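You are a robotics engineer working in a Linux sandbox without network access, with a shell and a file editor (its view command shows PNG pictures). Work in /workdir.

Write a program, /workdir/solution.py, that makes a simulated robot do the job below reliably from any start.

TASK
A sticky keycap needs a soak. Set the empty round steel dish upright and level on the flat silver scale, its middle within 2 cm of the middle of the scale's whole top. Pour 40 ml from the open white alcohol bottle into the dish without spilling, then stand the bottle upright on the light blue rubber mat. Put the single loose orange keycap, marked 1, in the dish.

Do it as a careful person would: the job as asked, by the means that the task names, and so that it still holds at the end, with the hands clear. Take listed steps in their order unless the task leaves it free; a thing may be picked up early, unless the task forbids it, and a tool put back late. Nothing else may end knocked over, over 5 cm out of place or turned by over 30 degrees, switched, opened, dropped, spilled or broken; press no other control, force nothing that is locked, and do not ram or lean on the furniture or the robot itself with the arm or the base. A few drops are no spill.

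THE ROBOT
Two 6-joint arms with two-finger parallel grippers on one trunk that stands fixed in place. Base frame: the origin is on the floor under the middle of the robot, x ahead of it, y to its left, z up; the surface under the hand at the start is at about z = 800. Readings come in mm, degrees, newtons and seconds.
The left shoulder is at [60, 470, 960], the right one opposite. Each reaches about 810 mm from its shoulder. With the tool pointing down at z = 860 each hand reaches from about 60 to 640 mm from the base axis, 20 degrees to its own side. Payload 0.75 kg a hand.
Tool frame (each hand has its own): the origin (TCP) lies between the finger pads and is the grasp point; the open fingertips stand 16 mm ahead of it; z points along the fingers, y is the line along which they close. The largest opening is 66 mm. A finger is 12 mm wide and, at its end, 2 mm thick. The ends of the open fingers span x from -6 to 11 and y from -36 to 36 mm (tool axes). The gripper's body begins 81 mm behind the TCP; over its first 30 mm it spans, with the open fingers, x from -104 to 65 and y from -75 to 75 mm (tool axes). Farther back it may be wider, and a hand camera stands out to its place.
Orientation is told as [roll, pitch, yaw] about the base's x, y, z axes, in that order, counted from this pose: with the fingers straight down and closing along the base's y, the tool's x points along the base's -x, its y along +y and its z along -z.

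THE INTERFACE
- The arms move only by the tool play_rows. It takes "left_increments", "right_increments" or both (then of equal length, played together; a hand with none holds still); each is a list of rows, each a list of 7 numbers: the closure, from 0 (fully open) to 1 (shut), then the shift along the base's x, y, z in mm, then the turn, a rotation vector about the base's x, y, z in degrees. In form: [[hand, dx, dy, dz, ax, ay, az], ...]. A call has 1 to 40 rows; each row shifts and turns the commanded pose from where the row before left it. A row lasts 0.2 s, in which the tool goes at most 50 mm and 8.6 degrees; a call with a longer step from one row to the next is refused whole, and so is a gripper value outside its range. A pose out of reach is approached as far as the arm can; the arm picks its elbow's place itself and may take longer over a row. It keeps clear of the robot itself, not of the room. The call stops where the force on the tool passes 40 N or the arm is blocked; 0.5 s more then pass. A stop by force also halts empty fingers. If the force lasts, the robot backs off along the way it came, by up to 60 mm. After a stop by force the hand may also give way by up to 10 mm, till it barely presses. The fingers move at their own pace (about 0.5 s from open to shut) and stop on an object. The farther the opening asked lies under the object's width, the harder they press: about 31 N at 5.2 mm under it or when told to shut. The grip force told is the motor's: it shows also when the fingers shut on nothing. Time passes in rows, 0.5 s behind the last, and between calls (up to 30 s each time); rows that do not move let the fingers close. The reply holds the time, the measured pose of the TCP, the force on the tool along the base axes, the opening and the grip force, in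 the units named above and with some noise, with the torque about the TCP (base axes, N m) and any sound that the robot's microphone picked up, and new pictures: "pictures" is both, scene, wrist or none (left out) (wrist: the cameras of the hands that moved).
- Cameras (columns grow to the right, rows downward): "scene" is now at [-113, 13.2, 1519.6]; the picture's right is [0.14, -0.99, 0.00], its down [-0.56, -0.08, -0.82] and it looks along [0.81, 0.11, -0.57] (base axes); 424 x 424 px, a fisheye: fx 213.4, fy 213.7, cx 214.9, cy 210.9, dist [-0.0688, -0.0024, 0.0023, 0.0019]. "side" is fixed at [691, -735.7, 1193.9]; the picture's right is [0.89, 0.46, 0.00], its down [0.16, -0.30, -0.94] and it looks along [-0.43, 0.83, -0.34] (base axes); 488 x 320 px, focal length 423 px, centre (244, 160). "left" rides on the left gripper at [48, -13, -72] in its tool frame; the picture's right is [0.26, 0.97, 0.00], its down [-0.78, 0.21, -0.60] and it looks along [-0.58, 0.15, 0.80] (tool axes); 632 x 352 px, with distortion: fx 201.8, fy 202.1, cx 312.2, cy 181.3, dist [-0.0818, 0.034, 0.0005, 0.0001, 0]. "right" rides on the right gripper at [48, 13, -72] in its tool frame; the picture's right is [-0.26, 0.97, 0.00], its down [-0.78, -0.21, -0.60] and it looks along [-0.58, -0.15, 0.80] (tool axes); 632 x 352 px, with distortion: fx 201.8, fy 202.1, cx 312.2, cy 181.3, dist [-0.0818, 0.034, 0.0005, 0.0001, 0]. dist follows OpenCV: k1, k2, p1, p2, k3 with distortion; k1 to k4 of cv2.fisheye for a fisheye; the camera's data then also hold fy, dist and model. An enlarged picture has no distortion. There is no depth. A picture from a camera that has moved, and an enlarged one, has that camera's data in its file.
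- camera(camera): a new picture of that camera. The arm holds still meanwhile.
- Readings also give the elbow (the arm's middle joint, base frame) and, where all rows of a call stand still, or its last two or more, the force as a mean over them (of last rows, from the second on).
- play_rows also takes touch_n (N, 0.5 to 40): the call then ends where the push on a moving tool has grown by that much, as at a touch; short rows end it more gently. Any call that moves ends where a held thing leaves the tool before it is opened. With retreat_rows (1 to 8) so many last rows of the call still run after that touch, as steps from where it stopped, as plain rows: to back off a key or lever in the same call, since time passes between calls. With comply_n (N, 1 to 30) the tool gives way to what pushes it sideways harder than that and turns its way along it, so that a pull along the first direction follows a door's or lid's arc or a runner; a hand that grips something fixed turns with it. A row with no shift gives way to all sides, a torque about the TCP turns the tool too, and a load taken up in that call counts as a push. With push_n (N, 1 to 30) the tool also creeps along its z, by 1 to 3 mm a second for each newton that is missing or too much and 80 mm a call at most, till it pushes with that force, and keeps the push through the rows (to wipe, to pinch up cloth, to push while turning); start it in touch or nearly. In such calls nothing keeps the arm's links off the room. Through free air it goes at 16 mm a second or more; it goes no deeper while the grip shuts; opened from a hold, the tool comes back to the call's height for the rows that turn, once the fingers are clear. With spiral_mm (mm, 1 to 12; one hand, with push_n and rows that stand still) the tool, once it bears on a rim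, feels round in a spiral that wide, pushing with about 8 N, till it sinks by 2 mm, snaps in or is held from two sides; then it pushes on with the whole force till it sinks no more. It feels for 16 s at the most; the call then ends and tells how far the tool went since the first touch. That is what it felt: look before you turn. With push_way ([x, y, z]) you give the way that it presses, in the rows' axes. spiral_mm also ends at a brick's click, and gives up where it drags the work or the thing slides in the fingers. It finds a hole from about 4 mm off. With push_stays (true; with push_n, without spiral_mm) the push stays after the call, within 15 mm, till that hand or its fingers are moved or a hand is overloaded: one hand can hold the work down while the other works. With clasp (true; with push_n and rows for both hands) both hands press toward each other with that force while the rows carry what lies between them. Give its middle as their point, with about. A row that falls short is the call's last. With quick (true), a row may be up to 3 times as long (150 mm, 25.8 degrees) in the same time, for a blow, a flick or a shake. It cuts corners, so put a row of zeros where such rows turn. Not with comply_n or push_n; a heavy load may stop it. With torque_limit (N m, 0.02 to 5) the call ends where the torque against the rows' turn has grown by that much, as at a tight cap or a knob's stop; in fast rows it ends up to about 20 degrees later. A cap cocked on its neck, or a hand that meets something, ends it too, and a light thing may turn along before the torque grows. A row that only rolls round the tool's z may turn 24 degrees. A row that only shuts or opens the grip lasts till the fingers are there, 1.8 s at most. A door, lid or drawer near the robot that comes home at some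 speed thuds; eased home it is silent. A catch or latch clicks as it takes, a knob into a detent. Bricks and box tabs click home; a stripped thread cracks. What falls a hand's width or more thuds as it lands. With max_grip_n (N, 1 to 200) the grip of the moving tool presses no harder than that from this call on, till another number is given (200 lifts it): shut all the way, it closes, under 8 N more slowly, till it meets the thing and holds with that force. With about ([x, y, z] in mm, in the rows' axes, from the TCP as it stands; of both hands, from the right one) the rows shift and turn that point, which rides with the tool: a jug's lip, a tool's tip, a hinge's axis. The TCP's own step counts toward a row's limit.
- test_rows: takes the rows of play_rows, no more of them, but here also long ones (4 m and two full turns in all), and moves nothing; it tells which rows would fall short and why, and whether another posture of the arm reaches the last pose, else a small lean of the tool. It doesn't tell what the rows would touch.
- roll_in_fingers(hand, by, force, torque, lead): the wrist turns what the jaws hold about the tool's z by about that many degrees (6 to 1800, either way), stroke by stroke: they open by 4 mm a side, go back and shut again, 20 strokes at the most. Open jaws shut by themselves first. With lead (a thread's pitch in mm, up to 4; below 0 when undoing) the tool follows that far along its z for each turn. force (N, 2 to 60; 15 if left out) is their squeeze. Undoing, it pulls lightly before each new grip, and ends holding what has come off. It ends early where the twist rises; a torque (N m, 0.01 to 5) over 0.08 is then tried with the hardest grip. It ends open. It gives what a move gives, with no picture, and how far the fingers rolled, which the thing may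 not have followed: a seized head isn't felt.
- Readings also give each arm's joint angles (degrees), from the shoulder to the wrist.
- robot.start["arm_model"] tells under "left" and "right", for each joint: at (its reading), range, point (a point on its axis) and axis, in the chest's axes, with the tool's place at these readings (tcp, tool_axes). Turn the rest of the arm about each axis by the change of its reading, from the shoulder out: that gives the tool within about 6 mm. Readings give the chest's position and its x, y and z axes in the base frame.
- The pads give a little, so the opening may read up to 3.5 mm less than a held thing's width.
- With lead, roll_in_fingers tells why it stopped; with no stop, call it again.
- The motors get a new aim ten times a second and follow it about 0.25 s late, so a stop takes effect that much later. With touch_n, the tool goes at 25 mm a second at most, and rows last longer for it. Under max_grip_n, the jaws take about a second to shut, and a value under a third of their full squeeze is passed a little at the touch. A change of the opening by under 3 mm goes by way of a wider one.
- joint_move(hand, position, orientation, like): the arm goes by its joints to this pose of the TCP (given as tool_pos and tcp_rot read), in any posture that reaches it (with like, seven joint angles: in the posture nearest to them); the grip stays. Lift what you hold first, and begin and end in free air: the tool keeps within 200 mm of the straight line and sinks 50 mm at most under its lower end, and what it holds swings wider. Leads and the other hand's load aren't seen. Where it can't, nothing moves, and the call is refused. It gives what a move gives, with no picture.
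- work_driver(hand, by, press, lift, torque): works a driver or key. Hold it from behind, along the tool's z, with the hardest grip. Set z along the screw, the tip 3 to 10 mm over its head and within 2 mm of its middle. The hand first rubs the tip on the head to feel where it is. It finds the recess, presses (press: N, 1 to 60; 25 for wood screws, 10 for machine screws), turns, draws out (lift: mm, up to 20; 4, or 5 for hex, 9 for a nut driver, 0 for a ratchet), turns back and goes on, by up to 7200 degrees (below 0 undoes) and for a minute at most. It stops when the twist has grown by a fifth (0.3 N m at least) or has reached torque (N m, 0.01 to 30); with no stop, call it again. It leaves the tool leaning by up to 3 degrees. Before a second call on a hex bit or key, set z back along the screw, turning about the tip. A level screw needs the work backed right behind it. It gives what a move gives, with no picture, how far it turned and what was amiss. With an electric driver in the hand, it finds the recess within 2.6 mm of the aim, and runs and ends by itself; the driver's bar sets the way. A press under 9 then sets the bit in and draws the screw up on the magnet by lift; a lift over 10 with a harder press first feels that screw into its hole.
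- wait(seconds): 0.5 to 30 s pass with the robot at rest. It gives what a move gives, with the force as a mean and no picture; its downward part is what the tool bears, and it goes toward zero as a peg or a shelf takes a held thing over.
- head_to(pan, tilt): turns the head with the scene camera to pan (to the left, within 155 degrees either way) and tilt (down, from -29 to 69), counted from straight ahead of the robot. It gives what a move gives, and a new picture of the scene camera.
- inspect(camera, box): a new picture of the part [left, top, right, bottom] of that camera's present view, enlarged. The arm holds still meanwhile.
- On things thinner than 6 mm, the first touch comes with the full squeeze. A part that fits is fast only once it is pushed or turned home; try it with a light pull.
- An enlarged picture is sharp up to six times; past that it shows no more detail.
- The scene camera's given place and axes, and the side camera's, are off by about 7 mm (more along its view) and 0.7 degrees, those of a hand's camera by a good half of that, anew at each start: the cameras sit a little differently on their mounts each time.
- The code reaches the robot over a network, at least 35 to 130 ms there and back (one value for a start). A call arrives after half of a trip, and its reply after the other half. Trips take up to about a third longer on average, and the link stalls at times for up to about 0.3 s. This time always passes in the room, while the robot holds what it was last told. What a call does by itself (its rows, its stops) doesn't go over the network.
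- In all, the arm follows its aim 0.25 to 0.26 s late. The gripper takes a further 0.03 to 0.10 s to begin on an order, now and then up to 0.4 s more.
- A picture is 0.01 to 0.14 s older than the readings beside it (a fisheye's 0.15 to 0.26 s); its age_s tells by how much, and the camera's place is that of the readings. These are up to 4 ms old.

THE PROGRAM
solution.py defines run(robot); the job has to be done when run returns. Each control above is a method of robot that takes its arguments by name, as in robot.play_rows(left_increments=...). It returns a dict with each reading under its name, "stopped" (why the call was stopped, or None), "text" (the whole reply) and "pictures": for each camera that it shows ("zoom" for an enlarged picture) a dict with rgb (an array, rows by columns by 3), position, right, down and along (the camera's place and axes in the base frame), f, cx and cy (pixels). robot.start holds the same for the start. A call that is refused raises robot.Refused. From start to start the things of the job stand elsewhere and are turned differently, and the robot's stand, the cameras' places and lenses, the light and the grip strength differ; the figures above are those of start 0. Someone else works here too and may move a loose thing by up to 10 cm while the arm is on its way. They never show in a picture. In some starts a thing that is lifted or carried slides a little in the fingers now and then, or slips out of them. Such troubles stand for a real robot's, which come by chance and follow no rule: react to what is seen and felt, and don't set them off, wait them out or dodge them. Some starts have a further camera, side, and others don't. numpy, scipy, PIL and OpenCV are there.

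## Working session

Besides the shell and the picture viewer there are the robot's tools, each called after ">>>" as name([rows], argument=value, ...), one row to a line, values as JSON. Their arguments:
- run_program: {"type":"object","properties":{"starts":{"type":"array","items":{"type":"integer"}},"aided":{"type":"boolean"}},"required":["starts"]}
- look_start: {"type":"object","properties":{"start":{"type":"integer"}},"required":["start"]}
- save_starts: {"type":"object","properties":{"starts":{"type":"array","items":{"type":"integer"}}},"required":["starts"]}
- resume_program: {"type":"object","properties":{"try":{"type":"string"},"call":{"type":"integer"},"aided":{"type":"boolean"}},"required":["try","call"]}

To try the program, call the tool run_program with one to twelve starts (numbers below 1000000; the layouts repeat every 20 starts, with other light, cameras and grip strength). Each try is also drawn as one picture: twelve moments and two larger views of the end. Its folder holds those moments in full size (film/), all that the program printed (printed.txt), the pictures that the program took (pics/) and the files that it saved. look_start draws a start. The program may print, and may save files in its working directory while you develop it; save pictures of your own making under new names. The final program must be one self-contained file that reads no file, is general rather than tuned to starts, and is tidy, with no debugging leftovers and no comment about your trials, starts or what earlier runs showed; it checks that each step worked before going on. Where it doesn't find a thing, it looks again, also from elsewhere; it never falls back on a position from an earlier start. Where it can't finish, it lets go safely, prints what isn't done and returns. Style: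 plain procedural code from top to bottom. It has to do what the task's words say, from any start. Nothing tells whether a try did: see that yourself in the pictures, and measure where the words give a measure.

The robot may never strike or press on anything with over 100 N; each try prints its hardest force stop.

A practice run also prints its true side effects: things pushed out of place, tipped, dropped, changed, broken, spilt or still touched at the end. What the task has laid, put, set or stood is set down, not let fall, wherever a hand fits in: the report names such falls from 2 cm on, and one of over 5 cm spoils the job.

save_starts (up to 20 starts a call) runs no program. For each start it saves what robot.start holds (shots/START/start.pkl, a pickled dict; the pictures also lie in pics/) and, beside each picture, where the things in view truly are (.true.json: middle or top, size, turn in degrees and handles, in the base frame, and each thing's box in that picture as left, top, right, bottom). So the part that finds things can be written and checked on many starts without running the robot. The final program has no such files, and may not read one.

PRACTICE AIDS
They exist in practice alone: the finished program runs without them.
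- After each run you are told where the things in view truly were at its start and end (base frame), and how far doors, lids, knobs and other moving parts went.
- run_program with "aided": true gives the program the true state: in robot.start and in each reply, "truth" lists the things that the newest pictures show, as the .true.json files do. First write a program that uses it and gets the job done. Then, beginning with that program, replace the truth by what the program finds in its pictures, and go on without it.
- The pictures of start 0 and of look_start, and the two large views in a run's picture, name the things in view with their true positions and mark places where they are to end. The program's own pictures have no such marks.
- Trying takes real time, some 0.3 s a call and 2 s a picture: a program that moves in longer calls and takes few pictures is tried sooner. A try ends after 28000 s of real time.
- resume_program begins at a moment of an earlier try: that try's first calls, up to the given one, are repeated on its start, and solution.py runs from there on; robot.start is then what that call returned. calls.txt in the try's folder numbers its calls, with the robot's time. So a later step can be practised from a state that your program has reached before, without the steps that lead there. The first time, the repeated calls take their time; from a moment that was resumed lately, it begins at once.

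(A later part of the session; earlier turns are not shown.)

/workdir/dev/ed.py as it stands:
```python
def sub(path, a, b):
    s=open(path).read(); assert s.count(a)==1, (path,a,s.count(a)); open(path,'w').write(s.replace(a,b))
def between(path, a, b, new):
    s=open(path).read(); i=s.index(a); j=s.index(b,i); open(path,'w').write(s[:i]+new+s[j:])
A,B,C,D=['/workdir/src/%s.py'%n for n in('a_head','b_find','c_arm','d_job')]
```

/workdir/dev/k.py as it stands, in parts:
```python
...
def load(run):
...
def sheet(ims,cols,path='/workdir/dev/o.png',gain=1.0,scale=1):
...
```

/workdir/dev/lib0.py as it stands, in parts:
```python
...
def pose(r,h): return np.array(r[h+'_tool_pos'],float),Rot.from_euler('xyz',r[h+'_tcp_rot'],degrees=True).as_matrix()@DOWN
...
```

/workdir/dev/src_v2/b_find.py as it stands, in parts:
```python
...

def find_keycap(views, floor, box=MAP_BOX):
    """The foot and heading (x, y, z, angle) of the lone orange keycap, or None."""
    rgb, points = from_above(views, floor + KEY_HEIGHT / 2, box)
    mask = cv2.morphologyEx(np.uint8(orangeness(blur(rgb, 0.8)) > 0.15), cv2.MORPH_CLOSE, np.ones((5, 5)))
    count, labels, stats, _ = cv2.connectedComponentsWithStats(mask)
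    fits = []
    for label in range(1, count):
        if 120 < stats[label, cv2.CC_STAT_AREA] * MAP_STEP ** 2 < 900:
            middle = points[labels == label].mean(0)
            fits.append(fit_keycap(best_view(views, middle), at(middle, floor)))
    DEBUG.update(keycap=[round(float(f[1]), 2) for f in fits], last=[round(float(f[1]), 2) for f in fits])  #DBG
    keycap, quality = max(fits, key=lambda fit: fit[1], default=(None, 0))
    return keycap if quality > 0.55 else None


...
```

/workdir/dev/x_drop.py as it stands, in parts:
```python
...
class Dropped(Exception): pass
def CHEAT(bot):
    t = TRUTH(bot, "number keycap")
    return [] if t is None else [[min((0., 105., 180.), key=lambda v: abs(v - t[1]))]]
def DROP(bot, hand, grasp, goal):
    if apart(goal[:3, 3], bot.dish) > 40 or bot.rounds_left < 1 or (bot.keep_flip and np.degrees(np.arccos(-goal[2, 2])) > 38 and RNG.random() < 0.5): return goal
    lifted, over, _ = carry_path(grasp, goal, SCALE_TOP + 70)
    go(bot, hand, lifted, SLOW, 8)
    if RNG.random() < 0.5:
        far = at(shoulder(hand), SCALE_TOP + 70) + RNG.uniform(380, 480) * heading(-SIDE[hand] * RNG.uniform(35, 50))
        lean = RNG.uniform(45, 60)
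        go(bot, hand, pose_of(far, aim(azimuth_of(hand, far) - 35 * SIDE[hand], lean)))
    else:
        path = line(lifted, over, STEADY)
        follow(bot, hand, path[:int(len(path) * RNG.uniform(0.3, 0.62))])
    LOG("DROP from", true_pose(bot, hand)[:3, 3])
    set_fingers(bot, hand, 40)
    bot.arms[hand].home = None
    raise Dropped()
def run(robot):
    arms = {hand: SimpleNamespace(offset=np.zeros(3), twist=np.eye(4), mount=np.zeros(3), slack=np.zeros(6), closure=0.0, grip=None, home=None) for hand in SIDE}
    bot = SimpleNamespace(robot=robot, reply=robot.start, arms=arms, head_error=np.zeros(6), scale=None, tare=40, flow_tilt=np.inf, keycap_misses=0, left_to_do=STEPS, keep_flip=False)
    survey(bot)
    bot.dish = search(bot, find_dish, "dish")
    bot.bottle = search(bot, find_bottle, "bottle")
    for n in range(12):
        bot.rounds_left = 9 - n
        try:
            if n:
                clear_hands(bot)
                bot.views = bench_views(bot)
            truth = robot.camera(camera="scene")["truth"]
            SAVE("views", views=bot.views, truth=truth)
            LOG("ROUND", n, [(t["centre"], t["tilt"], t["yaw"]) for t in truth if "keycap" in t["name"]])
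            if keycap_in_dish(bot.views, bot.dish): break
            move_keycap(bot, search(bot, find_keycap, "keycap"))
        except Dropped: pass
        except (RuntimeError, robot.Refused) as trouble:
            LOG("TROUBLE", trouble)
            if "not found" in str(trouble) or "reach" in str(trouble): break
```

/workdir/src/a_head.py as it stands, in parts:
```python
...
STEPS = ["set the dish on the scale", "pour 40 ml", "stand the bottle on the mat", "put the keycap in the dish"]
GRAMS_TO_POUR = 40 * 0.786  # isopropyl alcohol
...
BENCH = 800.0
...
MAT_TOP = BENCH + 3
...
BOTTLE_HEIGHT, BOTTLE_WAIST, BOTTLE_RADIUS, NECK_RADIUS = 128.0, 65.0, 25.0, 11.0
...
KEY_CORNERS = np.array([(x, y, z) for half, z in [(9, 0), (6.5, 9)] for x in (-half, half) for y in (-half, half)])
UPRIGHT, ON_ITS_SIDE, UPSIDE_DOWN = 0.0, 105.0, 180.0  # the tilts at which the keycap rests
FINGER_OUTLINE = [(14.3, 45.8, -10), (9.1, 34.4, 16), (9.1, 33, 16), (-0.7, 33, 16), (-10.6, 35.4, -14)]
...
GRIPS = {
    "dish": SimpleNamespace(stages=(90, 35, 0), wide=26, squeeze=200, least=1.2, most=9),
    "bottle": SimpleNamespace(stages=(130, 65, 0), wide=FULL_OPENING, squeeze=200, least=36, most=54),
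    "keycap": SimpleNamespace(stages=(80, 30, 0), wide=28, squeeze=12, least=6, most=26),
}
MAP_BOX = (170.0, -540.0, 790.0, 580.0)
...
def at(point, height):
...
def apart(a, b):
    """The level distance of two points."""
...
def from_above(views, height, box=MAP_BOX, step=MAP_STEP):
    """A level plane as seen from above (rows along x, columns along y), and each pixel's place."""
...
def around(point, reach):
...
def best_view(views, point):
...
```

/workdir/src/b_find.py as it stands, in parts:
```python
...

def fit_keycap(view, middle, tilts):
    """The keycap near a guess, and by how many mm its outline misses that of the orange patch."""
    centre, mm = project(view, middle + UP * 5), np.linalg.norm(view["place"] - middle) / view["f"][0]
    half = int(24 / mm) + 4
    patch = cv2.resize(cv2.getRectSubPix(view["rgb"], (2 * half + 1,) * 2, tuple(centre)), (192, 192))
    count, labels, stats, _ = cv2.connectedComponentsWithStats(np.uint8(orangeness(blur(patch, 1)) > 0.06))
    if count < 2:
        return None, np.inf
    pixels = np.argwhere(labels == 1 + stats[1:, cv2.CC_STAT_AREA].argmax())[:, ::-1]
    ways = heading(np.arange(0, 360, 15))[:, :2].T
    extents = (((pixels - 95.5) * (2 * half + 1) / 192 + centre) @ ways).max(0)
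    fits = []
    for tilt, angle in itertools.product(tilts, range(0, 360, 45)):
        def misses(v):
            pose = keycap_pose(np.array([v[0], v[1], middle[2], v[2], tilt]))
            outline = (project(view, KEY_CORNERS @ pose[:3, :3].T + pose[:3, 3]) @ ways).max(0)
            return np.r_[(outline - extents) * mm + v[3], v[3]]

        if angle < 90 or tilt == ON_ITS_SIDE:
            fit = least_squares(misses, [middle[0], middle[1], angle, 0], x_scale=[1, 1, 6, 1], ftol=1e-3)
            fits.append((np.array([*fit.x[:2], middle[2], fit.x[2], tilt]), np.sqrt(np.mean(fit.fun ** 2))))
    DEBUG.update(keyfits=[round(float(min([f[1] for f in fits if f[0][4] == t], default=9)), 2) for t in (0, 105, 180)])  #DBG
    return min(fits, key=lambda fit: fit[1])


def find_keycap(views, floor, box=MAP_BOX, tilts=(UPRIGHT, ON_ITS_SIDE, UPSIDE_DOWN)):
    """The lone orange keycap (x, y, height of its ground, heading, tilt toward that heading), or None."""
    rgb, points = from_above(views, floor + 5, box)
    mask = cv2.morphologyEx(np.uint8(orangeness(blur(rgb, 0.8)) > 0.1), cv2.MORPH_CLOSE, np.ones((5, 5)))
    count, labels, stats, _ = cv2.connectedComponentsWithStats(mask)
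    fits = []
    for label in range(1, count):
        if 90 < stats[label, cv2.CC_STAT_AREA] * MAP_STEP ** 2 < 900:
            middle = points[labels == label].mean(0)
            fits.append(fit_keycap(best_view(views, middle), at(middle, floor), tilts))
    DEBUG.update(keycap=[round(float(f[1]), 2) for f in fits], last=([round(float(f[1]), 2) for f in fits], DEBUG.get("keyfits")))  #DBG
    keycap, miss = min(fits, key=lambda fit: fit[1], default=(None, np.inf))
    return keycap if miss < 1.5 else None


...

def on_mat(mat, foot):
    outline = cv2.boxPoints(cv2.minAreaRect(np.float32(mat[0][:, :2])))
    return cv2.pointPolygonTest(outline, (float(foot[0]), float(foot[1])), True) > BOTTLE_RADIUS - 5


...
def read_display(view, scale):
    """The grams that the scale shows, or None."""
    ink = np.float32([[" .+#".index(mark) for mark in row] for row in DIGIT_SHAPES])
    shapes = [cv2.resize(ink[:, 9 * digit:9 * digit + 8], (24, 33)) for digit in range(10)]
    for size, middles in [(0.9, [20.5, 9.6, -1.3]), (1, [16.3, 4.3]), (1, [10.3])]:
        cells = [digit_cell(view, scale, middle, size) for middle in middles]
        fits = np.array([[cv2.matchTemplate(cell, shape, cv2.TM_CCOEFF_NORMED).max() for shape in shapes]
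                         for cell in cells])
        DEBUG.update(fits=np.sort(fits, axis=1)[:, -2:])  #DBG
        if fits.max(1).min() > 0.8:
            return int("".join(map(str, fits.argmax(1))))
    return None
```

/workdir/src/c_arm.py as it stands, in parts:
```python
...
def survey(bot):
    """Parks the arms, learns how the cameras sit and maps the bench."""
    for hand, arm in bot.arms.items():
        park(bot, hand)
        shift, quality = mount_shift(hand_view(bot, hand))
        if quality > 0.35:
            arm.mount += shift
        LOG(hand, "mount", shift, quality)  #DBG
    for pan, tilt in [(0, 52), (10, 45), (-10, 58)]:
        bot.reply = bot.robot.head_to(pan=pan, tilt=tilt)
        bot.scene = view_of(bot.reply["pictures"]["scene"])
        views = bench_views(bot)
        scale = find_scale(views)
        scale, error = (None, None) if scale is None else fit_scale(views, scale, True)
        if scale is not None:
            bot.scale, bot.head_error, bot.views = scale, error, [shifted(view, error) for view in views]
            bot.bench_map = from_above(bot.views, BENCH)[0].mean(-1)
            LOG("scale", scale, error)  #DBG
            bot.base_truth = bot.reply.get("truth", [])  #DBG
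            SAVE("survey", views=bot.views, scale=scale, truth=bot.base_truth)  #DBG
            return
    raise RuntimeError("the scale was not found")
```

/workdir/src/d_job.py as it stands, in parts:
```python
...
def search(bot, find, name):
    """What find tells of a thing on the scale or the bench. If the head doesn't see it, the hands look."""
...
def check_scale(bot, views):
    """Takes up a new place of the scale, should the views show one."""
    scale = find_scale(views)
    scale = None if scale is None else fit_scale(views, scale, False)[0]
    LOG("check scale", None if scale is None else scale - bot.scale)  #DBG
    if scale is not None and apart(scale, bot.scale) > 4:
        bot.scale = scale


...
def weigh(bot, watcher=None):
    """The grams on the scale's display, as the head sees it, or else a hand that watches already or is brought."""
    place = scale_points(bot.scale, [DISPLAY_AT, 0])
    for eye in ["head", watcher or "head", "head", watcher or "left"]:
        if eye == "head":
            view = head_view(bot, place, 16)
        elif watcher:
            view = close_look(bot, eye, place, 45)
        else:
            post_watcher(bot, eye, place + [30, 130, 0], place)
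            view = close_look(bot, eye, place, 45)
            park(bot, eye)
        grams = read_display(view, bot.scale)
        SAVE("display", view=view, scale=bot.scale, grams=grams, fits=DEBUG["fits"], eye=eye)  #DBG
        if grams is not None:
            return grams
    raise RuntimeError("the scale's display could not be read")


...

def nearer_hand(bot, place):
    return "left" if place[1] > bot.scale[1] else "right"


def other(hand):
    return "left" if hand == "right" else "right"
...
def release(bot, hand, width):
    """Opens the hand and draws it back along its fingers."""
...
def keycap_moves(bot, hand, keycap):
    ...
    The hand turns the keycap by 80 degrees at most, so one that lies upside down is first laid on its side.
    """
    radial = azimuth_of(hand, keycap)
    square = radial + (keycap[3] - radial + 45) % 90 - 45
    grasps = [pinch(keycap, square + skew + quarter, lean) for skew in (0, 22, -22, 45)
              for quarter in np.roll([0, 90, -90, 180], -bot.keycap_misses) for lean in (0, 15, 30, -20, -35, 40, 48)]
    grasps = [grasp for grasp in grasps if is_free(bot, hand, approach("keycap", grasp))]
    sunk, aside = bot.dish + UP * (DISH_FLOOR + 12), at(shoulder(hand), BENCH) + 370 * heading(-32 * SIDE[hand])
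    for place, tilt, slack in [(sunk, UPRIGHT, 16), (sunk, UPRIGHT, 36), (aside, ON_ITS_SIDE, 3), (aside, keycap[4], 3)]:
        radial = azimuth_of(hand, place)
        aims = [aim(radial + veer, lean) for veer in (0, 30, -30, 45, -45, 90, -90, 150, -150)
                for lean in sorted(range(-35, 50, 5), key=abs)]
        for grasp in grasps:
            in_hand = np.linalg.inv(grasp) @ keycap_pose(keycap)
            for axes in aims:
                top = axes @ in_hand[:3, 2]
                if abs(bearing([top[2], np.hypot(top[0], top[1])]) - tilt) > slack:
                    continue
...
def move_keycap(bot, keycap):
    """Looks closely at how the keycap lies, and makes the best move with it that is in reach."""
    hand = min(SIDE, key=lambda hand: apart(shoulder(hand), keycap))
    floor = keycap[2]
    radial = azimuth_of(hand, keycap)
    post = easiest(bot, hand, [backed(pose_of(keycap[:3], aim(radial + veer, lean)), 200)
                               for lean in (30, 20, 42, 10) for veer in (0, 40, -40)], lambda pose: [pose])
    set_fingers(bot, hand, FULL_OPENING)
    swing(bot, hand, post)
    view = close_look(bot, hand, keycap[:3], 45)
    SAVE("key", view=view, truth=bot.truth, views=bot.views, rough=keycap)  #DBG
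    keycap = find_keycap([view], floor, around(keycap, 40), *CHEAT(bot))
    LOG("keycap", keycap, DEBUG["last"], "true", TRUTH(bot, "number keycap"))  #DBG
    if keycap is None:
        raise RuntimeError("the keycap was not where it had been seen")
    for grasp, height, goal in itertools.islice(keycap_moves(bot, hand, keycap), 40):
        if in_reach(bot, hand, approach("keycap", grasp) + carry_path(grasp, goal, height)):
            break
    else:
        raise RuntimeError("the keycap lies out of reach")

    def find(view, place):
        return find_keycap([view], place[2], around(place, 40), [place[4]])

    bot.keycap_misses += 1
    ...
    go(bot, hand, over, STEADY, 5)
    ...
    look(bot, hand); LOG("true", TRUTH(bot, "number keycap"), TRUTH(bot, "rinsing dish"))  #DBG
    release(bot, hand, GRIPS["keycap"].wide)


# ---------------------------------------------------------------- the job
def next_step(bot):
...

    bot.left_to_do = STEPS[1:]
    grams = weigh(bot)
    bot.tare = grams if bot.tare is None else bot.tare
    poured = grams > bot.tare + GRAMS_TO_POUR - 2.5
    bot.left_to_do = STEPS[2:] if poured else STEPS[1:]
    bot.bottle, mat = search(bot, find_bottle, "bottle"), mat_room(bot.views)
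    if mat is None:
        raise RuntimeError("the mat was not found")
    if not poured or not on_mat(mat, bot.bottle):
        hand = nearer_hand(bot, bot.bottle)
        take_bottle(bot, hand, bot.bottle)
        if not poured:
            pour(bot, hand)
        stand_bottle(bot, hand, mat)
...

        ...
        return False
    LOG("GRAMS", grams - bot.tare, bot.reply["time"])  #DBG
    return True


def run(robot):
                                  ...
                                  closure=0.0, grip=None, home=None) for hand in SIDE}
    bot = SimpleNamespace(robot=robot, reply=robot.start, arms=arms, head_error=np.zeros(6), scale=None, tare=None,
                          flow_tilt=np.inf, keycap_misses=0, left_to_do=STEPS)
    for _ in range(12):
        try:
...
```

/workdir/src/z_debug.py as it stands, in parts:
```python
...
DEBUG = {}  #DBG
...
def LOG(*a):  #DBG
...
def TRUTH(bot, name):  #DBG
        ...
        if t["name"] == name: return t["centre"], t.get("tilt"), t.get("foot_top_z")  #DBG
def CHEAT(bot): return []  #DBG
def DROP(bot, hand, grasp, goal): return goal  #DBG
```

View /workdir/dev/o.png

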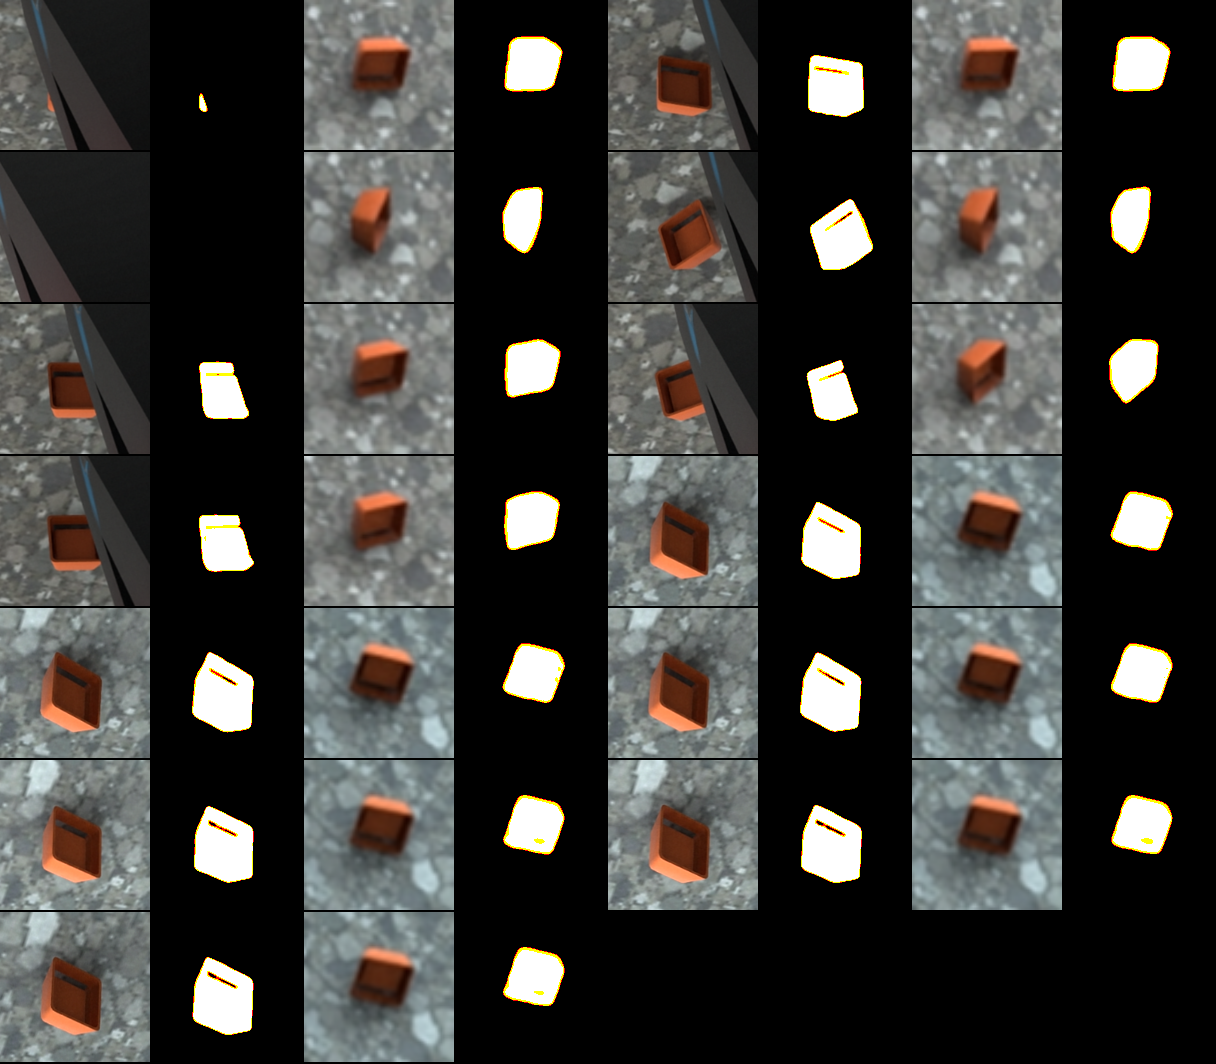

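```bash
cd /workdir; cat > dev/k10.py <<'E'
exec(open('/workdir/dev/k.py').read())
import os
for d in sorted(glob.glob('/workdir/runs/01[4-9]*')+glob.glob('/workdir/runs/02*')):
    run=os.path.basename(d)
    if not os.path.exists(d+'/keep.pkl'): continue
    out=[]
    for r in load(run):
        if r.tag in('survey','views'):
            k=find_keycap(r.views,BENCH)
            T=[t for t in getattr(r,'truth',[]) if 'keycap' in t['name']]
            out.append('None' if k is None else '%d%s%s'%(k[4],'/%d'%T[0]['tilt'] if T else '',DEBUG['keyfits']))
    print(run,' '.join(out))
E
python3 dev/k10.py
```

```text
014_start41 0/0[0.36, 0.93, 0.61] 0[0.35, 0.94, 0.64] 0[0.35, 0.91, 0.64] 0[0.35, 0.92, 0.64] None
014_start42 0/0[0.34, 1.16, 0.66] 0[0.34, 1.18, 0.65] 0[0.34, 1.17, 0.67] 0[0.33, 1.17, 0.65] None
014_start43 0/0[0.31, 0.89, 0.64] 0[0.35, 0.89, 0.7] 0[0.34, 0.85, 0.66] None
014_start44 0/0[3.62, 3.75, 3.49] 0[3.53, 3.6, 3.38] 0[3.55, 3.66, 3.43] 0[3.51, 3.56, 3.33] 0[3.45, 3.47, 3.29] None
014_start59 0/0[3.38, 3.21, 2.98] 0[3.48, 3.39, 3.18] 0[3.4, 3.21, 3.01] None
015_start45 180/0[0.86, 0.98, 0.84] 180[0.84, 0.97, 0.83] 0[0.34, 1.13, 0.66] None
015_start46 0/0[0.34, 1.09, 0.65] 0[0.34, 1.11, 0.69] 0[0.34, 1.14, 0.65] None
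015_start47 0/0[3.08, 2.69, 2.64] 0[3.13, 2.77, 2.69] 0[3.26, 2.81, 2.78] None
015_start48 0/0[0.39, 0.89, 0.67] 0[0.36, 0.89, 0.66] 0[0.36, 0.89, 0.66] None
015_start49 105/0[1.37, 0.95, 1.22] 105[1.38, 0.95, 1.23] 0[0.4, 1.31, 0.64] None
015_start50 0/0[0.33, 1.08, 0.65] 0[0.33, 1.08, 0.64] 0[0.32, 1.09, 0.65] None
015_start51 0/0[0.35, 1.24, 0.68] 0[0.32, 1.2, 0.65] 0[0.33, 1.18, 0.66] None
015_start52 0/0[0.33, 1.13, 0.62] 0[0.35, 1.14, 0.67] 0[0.32, 1.17, 0.67] 180[0.56, 1.45, 0.29] None
016_start53 0/0[0.41, 1.15, 0.73] 0[0.39, 1.17, 0.7] 0[0.41, 1.14, 0.71] None
016_start54 0/0[0.37, 1.26, 0.69] 0[0.37, 1.27, 0.71] 0[0.37, 1.26, 0.67] None
016_start55 0/0[3.39, 3.13, 2.93] 0[3.27, 2.98, 2.8] 0[3.48, 3.17, 2.99] None
016_start56 0/0[0.36, 1.16, 0.64] 0[0.35, 1.18, 0.65] 0[0.36, 1.17, 0.64] 0[0.35, 1.17, 0.63] None
016_start57 0/0[0.34, 1.15, 0.64] 0[0.36, 1.13, 0.66] 0[0.37, 1.11, 0.65] None
016_start58 0/0[3.87, 3.8, 3.49] 0[3.77, 3.74, 3.49] 0[3.5, 3.37, 3.23] 0[3.53, 3.45, 3.3] 0[3.61, 3.46, 3.27] 0[3.54, 3.45, 3.26] 0[3.81, 3.51, 3.37] 0[3.58, 3.39, 3.17] 0[3.54, 3.42, 3.29] 0[3.45, 3.31, 3.23] 0[3.6, 3.52, 3.3] 0[3.52, 3.42, 3.24]
016_start60 0/0[0.33, 1.17, 0.67] 0[0.31, 1.18, 0.65] 0[0.3, 1.18, 0.67] None
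016_start61 0/0[0.38, 0.89, 0.68] 0[0.35, 0.89, 0.67] 0[0.38, 0.89, 0.72] 180[0.74, 1.05, 0.59] 105[1.43, 1.17, 1.43] 0[1.1, 1.18, 1.22] 105[1.46, 0.97, 1.24] 105[1.51, 0.68, 1.28] 105[1.5, 0.75, 1.27] None None None
016_start62 0/0[0.32, 1.14, 0.66] 0[3.0, 2.33, 2.57] 0[3.07, 2.51, 2.52] 0[0.33, 1.15, 0.69] None
016_start63 0/0[0.34, 0.88, 0.68] 0[0.33, 0.9, 0.7] 0[0.34, 0.89, 0.68] None
016_start64 0/0[0.4, 1.11, 0.67] 0[0.4, 1.12, 0.67] 0[0.35, 1.13, 0.66] None
016_start65 0/0[0.78, 0.92, 0.82] 0[0.75, 0.9, 0.81] 0[0.42, 1.14, 0.71] None
017_start58 
018_start61 0/0[0.36, 0.89, 0.69]
019_start52 0/0[0.35, 1.16, 0.65]
020_start52 
021_start52 0/0[0.37, 1.13, 0.67] 0[0.35, 1.14, 0.7] 0[0.35, 1.13, 0.7] 0[0.35, 1.16, 0.65] None
021_start61 0/0[0.35, 0.89, 0.68] 0[0.36, 0.88, 0.67] 0[0.38, 0.91, 0.66] 0[0.41, 0.88, 0.69] None
022_start52 0/0[0.31, 1.15, 0.65] 0/0[0.31, 1.15, 0.65] 0/0[0.38, 1.38, 0.73] 180/180[0.6, 1.47, 0.27] 105/105[1.14, 0.37, 0.98] 105/105[1.13, 0.37, 1.0] 180/180[0.62, 1.54, 0.31] 180/180[0.8, 1.41, 0.45] 105/105[1.98, 0.41, 2.09] 105/105[1.98, 0.44, 2.09] 105/105[1.45, 0.36, 1.21] 105/105[2.0, 0.35, 1.94] 105/105[1.58, 0.35, 1.31]
023_start61 0/0[0.38, 0.89, 0.69] 0/0[0.38, 0.89, 0.69] 180/180[0.59, 0.62, 0.34] 105/105[0.52, 0.42, 0.69] 105/105[0.49, 0.42, 0.68] 105/105[0.52, 0.43, 0.67] 180/180[0.55, 1.17, 0.36] 105/105[0.57, 0.44, 0.7] 105/105[0.56, 0.43, 0.7] 105/105[0.56, 0.42, 0.71] 0/0[0.35, 1.11, 0.71] None
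```

```bash
cd /workdir; grep -E 'TROUBLE|check scale|POURED|METER|GRAMS|search|^scale' runs/016_start61/log.txt | cut -c1-170; cat > dev/d5.py <<'E'
exec(open('/workdir/dev/k.py').read())
import os, collections
for d in sorted(glob.glob('/workdir/runs/01[4-6]*')+glob.glob('/workdir/runs/021*')):
    run=os.path.basename(d)
    R=[r for r in load(run) if r.tag=='display']
    g=[r.grams for r in R]
    f=[r.fits[:,1].min() for r in R if r.grams is not None]; m=[(r.fits[:,1]-r.fits[:,0]).min() for r in R if r.grams is not None]
    print(run,len(g),'None',sum(x is None for x in g),'minfit %.2f margin %.2f'%(min(f),min(m)),[k for k,_ in itertools.groupby(g)], collections.Counter(r.eye for r in R))
E
python3 dev/d5.py | cut -c1-260
```

```text
scale [356.5 121.   -0.2] [ 0.  -0.  12.8  0.3 -0.4 -0. ]
check scale [ 0. -0. -0.]
search dish [258.7 326.7 800. ] None 0.83
check scale [-0.1 -0.5 -0.1]
check scale [ 0. -0.  0.]
search dish [355.2 122.7 818. ] None 0.91
search bottle [265.5 -78.7 800. ] None [0.82, 0.13, 0.12, -0.11, 0.04]
METER [47, 47, 48, 48, 48, 48, 49, 49] 1.50 167.00
METER [49, 49, 50, 50, 51, 51, 51, 52] 1.50 172.60
METER [52, 54, 55, 56, 56, 57, 58, 58, 59, 59, 59, 60, 60, 60] 1.34 176.10
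METER [60, 60, 61, 62, 63, 63, 63, 64, 64, 65, 65, 66, 67, 67, 67, 68, 68, 68, 68, 68] 0.40 182.10
METER [68, 69, 69, 69, 69, 70, 70, 70, 70] 0.20 190.70
METER [70, 71, 71, 71, 70, 70, 70, 70] 0.20 194.80
METER [70, 70, 70, 70, 70, 70, 70, 70] 0.20 198.40
METER [70, 71, 71, 71, 71, 71, 71, 71] 0.20 201.90
METER [71, 71, 71, 71, 71, 71, 71, 71] 0.20 205.40
METER [71, 71, 71, 71, 71, 71, 71, 71] 0.20 209.20
METER [71, 71, 71, 71, 71, 71, 71, 71] 0.20 212.80
METER end [71, 71, 71, 71, 71, 72] 216.30
POURED 32
check scale [0. 0. 0.]
search dish [355.  122.5 818. ] None 0.91
search bottle [527.4 -90.4 800. ] None [0.79, 0.1, 0.16, -0.08, 0.18]
search keycap [ 335.4 -147.9  800.     0. ] None [0.64]
TROUBLE the right arm was stopped: stopped in row 19 (right hand): the held thing left the tool; the commanded pose is now the measured one
check scale [0. 0. 0.]
search dish [355.  122.5 818. ] None 0.91
search bottle [527.4 -90.4 800. ] None [0.79, 0.1, 0.15, -0.09, 0.18]
search keycap [501.2  53.2 800.  -25.6] ('right', (360, 120)) [0.63]
TROUBLE the fingers missed the keycap
check scale [-3.4  0.9 -1.4]
search dish [352.  123.5 818. ] None 0.91
search bottle [526.  -87.7 800. ] None [0.79, 0.13, 0.17, -0.11, 0.2]
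search keycap [469.2  43.9 800.  -38.7] ('right', (360, 120)) [0.66]
TROUBLE the right arm was stopped: stopped in row 4 (right hand): the force on the tool passed its limit at 40 N (the readings are from after the stop); the commanded pos
check scale [ -0.4   4.6 357.5]
search dish [355.9 127.4 818. ] None 0.91
search bottle [526.  -87.7 800. ] None [0.13, 0.79, 0.16, 0.2, -0.07]
search keycap [470.5  42.5 800.  -30.8] ('right', (360, 120)) [0.69]
TROUBLE the right arm was stopped: stopped in row 4 (right hand): the force on the tool passed its limit at 40 N (the readings are from after the stop); the commanded pos
check scale [  -3.3   -4.7 -354.8]
search dish [352.5 122.3 818. ] None 0.91
search bottle [526.  -87.7 800. ] None [0.13, 0.79, 0.16, 0.19, -0.12]
search keycap [470.6  42.5 800.   55.1] ('right', (360, 120)) [0.7]
TROUBLE the right arm was stopped: stopped in row 4 (right hand): the force on the tool passed its limit at 40 N (the readings are from after the stop); the commanded pos
check scale [-1.2 -2.1  3.2]
search dish [351.3 120.  818. ] None 0.91
search bottle [526.  -87.7 800. ] None [0.79, 0.13, 0.16, 0.2, -0.12]
METER [7, 7, 7, 7, 7, 7, 7, 7] 1.50 872.40
METER [7, 7, 7, 7, 7, 7, 7, 7] 1.50 878.00
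METER [7, 7, 7, 7, 7, 7, 7, 7] 1.50 881.60
METER [7, 7, 7, 7, 7, 7, 7, 7] 1.50 885.10
METER [7, 7, 7, 7, 7, 7, 7, 7] 1.50 888.80
METER [7, 7, 7, 7, 7, 7, 7, 7] 1.50 892.50
METER [7, 7, 7, 7, 7, 8, 8, 8] 1.50 896.30
METER [8, 8, 8, 8, 8, 8, 8, 8] 1.50 899.80
METER [8, 8, 8, 9, 9, 9, 9, 9] 1.50 903.40
METER [9, 9, 9, 9, 9, 9, 9, 9] 1.50 907.00
TROUBLE too little flowed
check scale [-1.2 -2.1  3.2]
search dish [351.1 120.3 818. ] None 0.91
search bottle [523.4 -89.6 800. ] None [0.77, 0.11, 0.17, -0.1, 0.06]
TROUBLE the held bottle was not seen
check scale [-2.8  0.1  4.6]
search dish [350.1 122.3 818. ] None 0.92
TROUBLE the scale's display could not be read
check scale [-2.8  0.1  4.6]
search dish [350.1 122.3 818. ] None 0.92
TROUBLE the scale's display could not be read
check scale [-2.8  0.2  4.6]
search dish [350.1 122.3 818. ] None 0.92
TROUBLE the scale's display could not be readTraceback (most recent call last):
  File "/workdir/dev/d5.py", line 8, in <module>
    print(run,len(g),'None',sum(x is None for x in g),'minfit %.2f margin %.2f'%(min(f),min(m)),[k for k,_ in itertools.groupby(g)], collections.Counter(r.eye for r in R))
                                                                                                                                     ~~~~~~~~~~~~~~~~~~~^^^^^^^^^^^^^^^^^^
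    self.update(iterable, **kwds)
    ~~~~~~~~~~~^^^^^^^^^^^^^^^^^^
    _count_elements(self, iterable)
    ~~~~~~~~~~~~~~~^^^^^^^^^^^^^^^^
  File "/workdir/dev/d5.py", line 8, in <genexpr>
    print(run,len(g),'None',sum(x is None for x in g),'minfit %.2f margin %.2f'%(min(f),min(m)),[k for k,_ in itertools.groupby(g)], collections.Counter(r.eye for r in R))
                                                                                                                                                         ^^^^^
AttributeError: 'types.SimpleNamespace' object has no attribute 'eye'
```

```bash
cd /workdir; sed -i 's/r.eye for/getattr(r,"eye","?") for/; s/collections.Counter(\(.*\)))$/dict(collections.Counter(\1)))/' dev/d5.py; python3 dev/d5.py | cut -c1-230
```

```text
014_start41 62 None 0 minfit 0.91 margin 0.11 [40, 44, 47, 48, 50, 51, 52, 53, 54, 55, 56, 57, 58, 59, 60, 61, 62, 63, 64, 65, 66, 67, 68, 69, 70, 71, 72] {'?': 62}
014_start42 43 None 0 minfit 0.91 margin 0.12 [40, 50, 53, 55, 57, 58, 59, 61, 64, 65, 66, 67, 68, 69, 70, 71, 70, 71] {'?': 43}
014_start43 43 None 0 minfit 0.90 margin 0.13 [40, 49, 53, 55, 57, 58, 59, 60, 62, 64, 65, 66, 67, 69, 70, 71, 72, 73, 72, 73] {'?': 43}
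014_start44 51 None 0 minfit 0.90 margin 0.10 [40, 43, 45, 47, 48, 49, 50, 53, 54, 55, 56, 57, 59, 61, 63, 64, 65, 67, 68, 69, 70, 71, 70, 71] {'?': 51}
014_start59 69 None 0 minfit 0.91 margin 0.13 [40, 41, 42, 44, 45, 44, 48, 49, 51, 52, 51, 55, 56, 58, 59, 58, 60, 61, 62, 63, 64, 65, 66, 67, 69, 70, 71, 72, 73, 74, 75] {'?': 69}
015_start45 55 None 0 minfit 0.91 margin 0.12 [40, 44, 45, 48, 50, 51, 52, 53, 55, 57, 59, 60, 61, 63, 64, 65, 67, 68, 69, 68, 69, 71, 72, 73, 74] {'head': 55}
015_start46 54 None 0 minfit 0.90 margin 0.12 [40, 44, 45, 48, 49, 51, 52, 53, 54, 56, 57, 58, 59, 60, 61, 63, 64, 65, 66, 67, 68, 69, 70, 71, 72, 71, 72] {'head': 54}
015_start47 51 None 0 minfit 0.90 margin 0.12 [40, 43, 44, 45, 46, 47, 50, 52, 54, 55, 56, 57, 58, 59, 60, 61, 62, 63, 64, 65, 66, 67, 68, 69, 70, 71, 72, 71, 72] {'head': 51}
015_start48 46 None 0 minfit 0.91 margin 0.13 [40, 46, 47, 48, 49, 51, 53, 54, 55, 56, 58, 59, 60, 61, 62, 63, 65, 66, 67, 68, 69, 70, 71, 72, 71, 72] {'head': 46}
015_start49 42 None 0 minfit 0.90 margin 0.12 [40, 45, 46, 47, 48, 49, 50, 52, 53, 54, 55, 57, 59, 60, 61, 63, 65, 67, 68, 69, 70, 71, 72, 70, 72] {'head': 42}
015_start50 46 None 0 minfit 0.92 margin 0.13 [40, 48, 49, 50, 52, 53, 54, 56, 58, 60, 61, 62, 63, 64, 65, 66, 67, 68, 69, 70, 71, 72, 71, 72] {'head': 46}
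015_start51 51 None 0 minfit 0.91 margin 0.12 [40, 46, 47, 49, 51, 53, 54, 56, 57, 58, 59, 60, 61, 62, 63, 64, 66, 68, 69, 70, 71, 69, 70, 71, 72, 73] {'head': 51}
015_start52 40 None 0 minfit 0.92 margin 0.14 [40, 56, 57, 58, 59, 62, 64, 66, 67, 68, 69, 70, 71, 73, 72, 74] {'head': 40}
016_start53 75 None 0 minfit 0.92 margin 0.14 [40, 44, 45, 46, 47, 48, 49, 51, 53, 54, 55, 56, 58, 59, 60, 61, 62, 63, 64, 65, 66, 67, 68, 69, 70, 71, 72, 71, 72] {'head': 75}
016_start54 75 None 0 minfit 0.91 margin 0.14 [40, 46, 47, 48, 49, 50, 51, 52, 53, 54, 55, 56, 57, 58, 59, 60, 61, 62, 63, 64, 65, 66, 67, 68, 69, 70, 71, 72, 70, 71] {'head': 75}
016_start55 71 None 0 minfit 0.91 margin 0.13 [40, 44, 45, 46, 47, 48, 49, 50, 51, 52, 53, 54, 55, 56, 58, 59, 60, 61, 63, 64, 65, 66, 67, 68, 69, 70, 71, 72, 71, 72] {'head': 71}
016_start56 77 None 0 minfit 0.90 margin 0.14 [40, 44, 45, 46, 47, 48, 49, 50, 51, 52, 53, 54, 55, 56, 57, 58, 59, 60, 61, 62, 63, 64, 65, 66, 67, 68, 69, 70, 71, 72, 71, 72] {'head': 77}
016_start57 74 None 0 minfit 0.90 margin 0.12 [40, 45, 46, 47, 48, 49, 51, 52, 53, 54, 55, 56, 57, 58, 59, 60, 61, 62, 63, 64, 65, 66, 67, 68, 69, 70, 71, 72, 71, 72] {'head': 74}Traceback (most recent call last):
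  File "/workdir/dev/d5.py", line 8, in <module>
    print(run,len(g),'None',sum(x is None for x in g),'minfit %.2f margin %.2f'%(min(f),min(m)),[k for k,_ in itertools.groupby(g)], dict(collections.Counter(getattr(r,"eye","?") for r in R)))
                                                                                 ~~~^^^
ValueError: min() iterable argument is empty
```

```bash
cd /workdir; cat > dev/m1.py <<'E'
exec(open('/workdir/dev/k.py').read())
import os
ims=[]
for d in sorted(glob.glob('/workdir/runs/01[4-6]*'))[:20]:
    run=os.path.basename(d)
    r=[r for r in load(run) if r.tag=='survey'][0]
    im,pts=from_above(r.views,BENCH,(170,-540,790,580),3.0)
    for s in (1,-1):
        cv2.circle(im,(int((274*s+540)/3),int((374-170)/3)),12,(255,0,0),1)
    im=np.ascontiguousarray(im[::-1,::-1]); cv2.putText(im,run[-2:],(2,14),0,0.5,(255,255,0))
    ims.append(im)
sheet(ims,4,gain=1.2)
E
python3 dev/m1.py
```

```text
(no output)
```

View /workdir/dev/o.png

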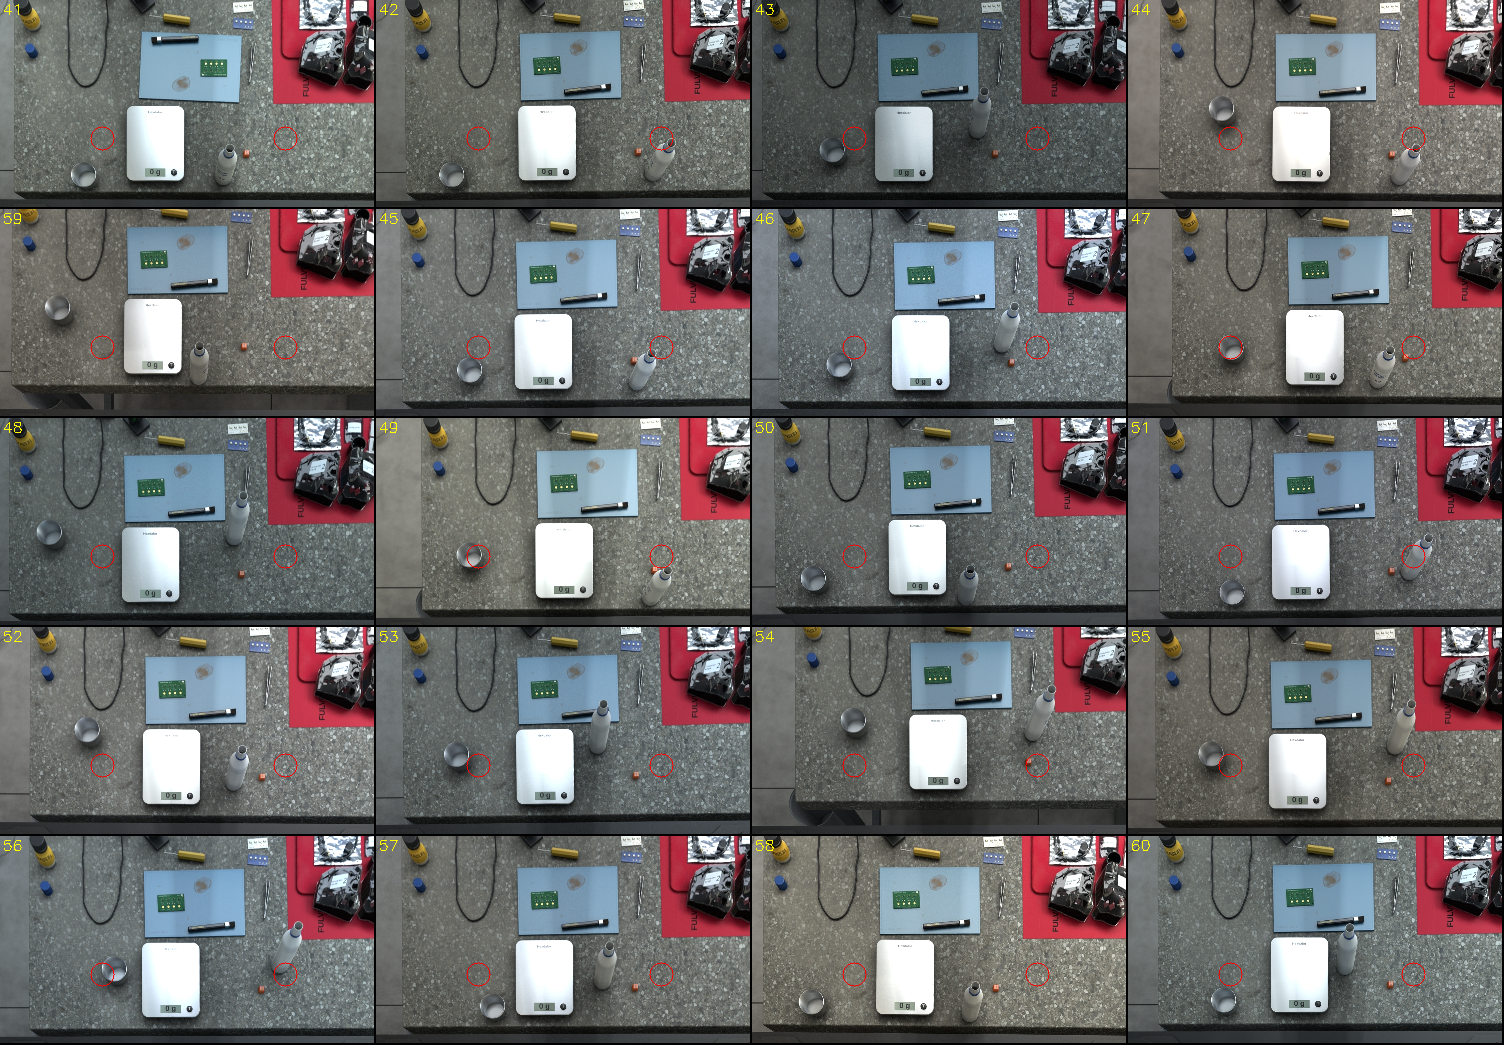

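```bash
cd /workdir; cp -r src dev/src_v3; cat > dev/e.py <<'E'
exec(open('/workdir/dev/ed.py').read())
sub(A,'UPRIGHT, ON_ITS_SIDE, UPSIDE_DOWN = 0.0, 105.0, 180.0  # the tilts at which the keycap rests',
      'KEY_TILTS = UPRIGHT, ON_ITS_SIDE, UPSIDE_DOWN = 0.0, 105.0, 180.0  # how the keycap can rest')
sub(B,'def fit_keycap(view, middle, tilts):','def fit_keycap(view, middle, tilts=KEY_TILTS):')
sub(B,'def find_keycap(views, floor, box=MAP_BOX, tilts=(UPRIGHT, ON_ITS_SIDE, UPSIDE_DOWN)):','def find_keycap(views, floor, box=MAP_BOX):')
sub(B,'at(middle, floor), tilts))','at(middle, floor)))')
sub(B,'''def on_mat(mat, foot):
    outline = cv2.boxPoints(cv2.minAreaRect(np.float32(mat[0][:, :2])))
    return cv2.pointPolygonTest(outline, (float(foot[0]), float(foot[1])), True) > BOTTLE_RADIUS - 5
''','''def on_mat(mat, place, margin):
    outline = cv2.boxPoints(cv2.minAreaRect(np.float32(mat[0][:, :2])))
    return cv2.pointPolygonTest(outline, (float(place[0]), float(place[1])), True) > margin
''')
sub(B,'''    """The grams that the scale shows, or None."""''','''    """The grams that the loaded scale shows in two or three digits, or None."""''')
sub(B,", (1, [16.3, 4.3]), (1, [10.3])]:",", (1, [16.3, 4.3])]:")
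sub(D,'''    """Takes up a new place of the scale, should the views show one."""''','''    """Takes up the scale's present place, where the views show it well."""''')
sub(D,"    if scale is not None and apart(scale, bot.scale) > 4:","    if scale is not None:")
sub(D,"        if grams is not None:\n","        if grams is not None and grams > (bot.tare or 0) - 3:\n")
sub(D,'''def nearer_hand(bot, place):
    return "left" if place[1] > bot.scale[1] else "right"


''','')
sub(D,'        hand = nearer_hand(bot, bot.bottle)\n','        hand = "left" if bot.bottle[1] > bot.scale[1] else "right"\n')
between(D,'    grams = weigh(bot)\n    bot.tare','    bot.bottle, mat =','''    if not bot.poured:
        grams = weigh(bot)
        bot.tare = grams if bot.tare is None else bot.tare
        bot.poured = grams > bot.tare + GRAMS_TO_POUR - 2.5
    bot.left_to_do = STEPS[2:] if bot.poured else STEPS[1:]
''')
sub(D,"    if not poured or not on_mat(mat, bot.bottle):","    if not bot.poured or not on_mat(mat, bot.bottle, BOTTLE_RADIUS - 5):")
sub(D,"        if not poured:\n","        if not bot.poured:\n")
sub(D,'''        move_keycap(bot, search(bot, find_keycap, "keycap"))
''','''        keycap = search(bot, find_keycap, "keycap")
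        keycap[2] = MAT_TOP if on_mat(mat, keycap, 0) else keycap[2]
        move_keycap(bot, keycap)
''')
sub(D,'    LOG("GRAMS", grams - bot.tare, bot.reply["time"])  #DBG','    LOG("GRAMS", weigh(bot) - bot.tare, bot.reply["time"])  #DBG')
sub(D,'''scale=None, tare=None,
                          flow_tilt=np.inf, keycap_misses=0, left_to_do=STEPS)
    for _ in range(12):''','''scale=None, tare=None,
                          poured=False, flow_tilt=np.inf, keycap_misses=0, keycap_turns=0, left_to_do=STEPS)
    for _ in range(16):''')
sub(D,'''    for place, tilt, slack in [(sunk, UPRIGHT, 16), (sunk, UPRIGHT, 36), (aside, ON_ITS_SIDE, 3), (aside, keycap[4], 3)]:
''','''    for place, tilt, slack in [(sunk, UPRIGHT, 16), (sunk, UPRIGHT, 36 if bot.keycap_turns < 4 else 180),
                               (aside, ON_ITS_SIDE, 3), (aside, keycap[4], 3)]:
''')
sub(D,"    floor = keycap[2]\n    radial","    radial")
between(D,'    keycap = find_keycap([view], floor','        raise RuntimeError("the keycap was not where','''    fits = [fit_keycap(eye, keycap[:3]) for eye in (view, best_view(bot.views, keycap[:3]))]
    keycap, miss = min(fits, key=lambda fit: fit[1])
    LOG("keycap", fits, "true", TRUTH(bot, "number keycap"))  #DBG
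    if miss > 1.5:
''')
sub(D,'''        return find_keycap([view], place[2], around(place, 40), [place[4]])
''','''        seen, miss = fit_keycap(view, place[:3], [place[4]])
        DEBUG.update(last=miss)  #DBG
        return seen if miss < 1.5 else None
''')
sub(D,'''    release(bot, hand, GRIPS["keycap"].wide)
''','''    release(bot, hand, GRIPS["keycap"].wide)
    bot.keycap_turns += 1
''')
s=open('/workdir/src/z_debug.py').read().replace('def CHEAT(bot): return []  #DBG\n','');open('/workdir/src/z_debug.py','w').write(s)
s=open('/workdir/dev/x_drop.py').read()
i=s.index('def CHEAT');j=s.index('def DROP');s=s[:i]+s[j:]
s=s.replace('keycap_misses=0,','keycap_misses=0, keycap_turns=0, poured=True,');open('/workdir/dev/x_drop.py','w').write(s)
E
python3 dev/e.py; cat > dev/k11.py <<'E'
exec(open('/workdir/dev/k.py').read())
for run in sys.argv[1:]:
  for r in load(run):
    if r.tag=='key': rough=r.rough; tilt=[t for t in r.truth if 'keycap' in t['name']][0]['tilt']; print()
    if r.tag=='look' and r.pose[2,3]<900 and apart(r.pose[:3,3],rough)<70:
        k,m=fit_keycap(r.view,rough[:3],[float(tilt)]); print(run,tilt,r.pose[2,3].round(),None if k is None else (k-rough)[:2].round(1),'%.2f'%m,end=' | ')
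E
python3 dev/k11.py 023; grep -n "climb(" src/*.py
```

```text
023 0 897.0 [0.1 0.2] 0.34 | 023 0 847.0 [0.1 0.2] 0.27 | 023 0 819.0 [ 0.  -0.1] 0.25 | 
023 180 881.0 [-0.1  0.5] 0.45 | 023 180 843.0 [-0.1  0.6] 0.38 | 023 180 821.0 [-0.1  0.1] 0.25 | 023 180 891.0 None inf | 
023 105 881.0 [-0.6  0.1] 0.36 | 023 105 846.0 [-0.4  0.2] 0.24 | 023 105 821.0 [0.4 0. ] 0.34 | 
023 105 881.0 [-0.6  0.3] 0.41 | 023 105 845.0 [-0.4  0.2] 0.23 | 023 105 820.0 [0.4 0. ] 0.30 | 
023 105 881.0 [-0.2  0. ] 0.33 | 023 105 841.0 [-0.1  0.3] 0.28 | 023 105 817.0 [-0.3  0.3] 0.20 | 
023 180 885.0 [0.2 0.2] 0.49 | 023 180 845.0 [0.1 0.2] 0.36 | 023 180 822.0 [0.  0.2] 0.22 | 023 180 888.0 None inf | 
023 105 880.0 [-0.8 -0. ] 0.34 | 023 105 845.0 [-0.5  0.1] 0.26 | 023 105 820.0 [ 0.1 -0.1] 0.27 | 
023 105 882.0 [-0.7  0. ] 0.33 | 023 105 843.0 [-0.6  0.1] 0.24 | 023 105 821.0 [ 0.2 -0.1] 0.28 | 
023 105 882.0 [-0.4 -0.3] 0.33 | 023 105 841.0 [-0.2 -0. ] 0.29 | 023 105 817.0 [-0.5  0.2] 0.24 | 
023 0 899.0 [ 0.2 -0.2] 0.38 | 023 0 847.0 [ 0.1 -0.2] 0.31 | 023 0 819.0 [-0.1 -0.2] 0.27 | 023 0 891.0 None inf | src/a_head.py:138:def climb(score, start, span, rounds=4, count=7):
src/b_find.py:80:    (dj, di), _ = climb(lambda tries: outline_score(field, tries[:, None] + rim + [j, i]), [0, 0], [1.5, 1.5], 2)
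```

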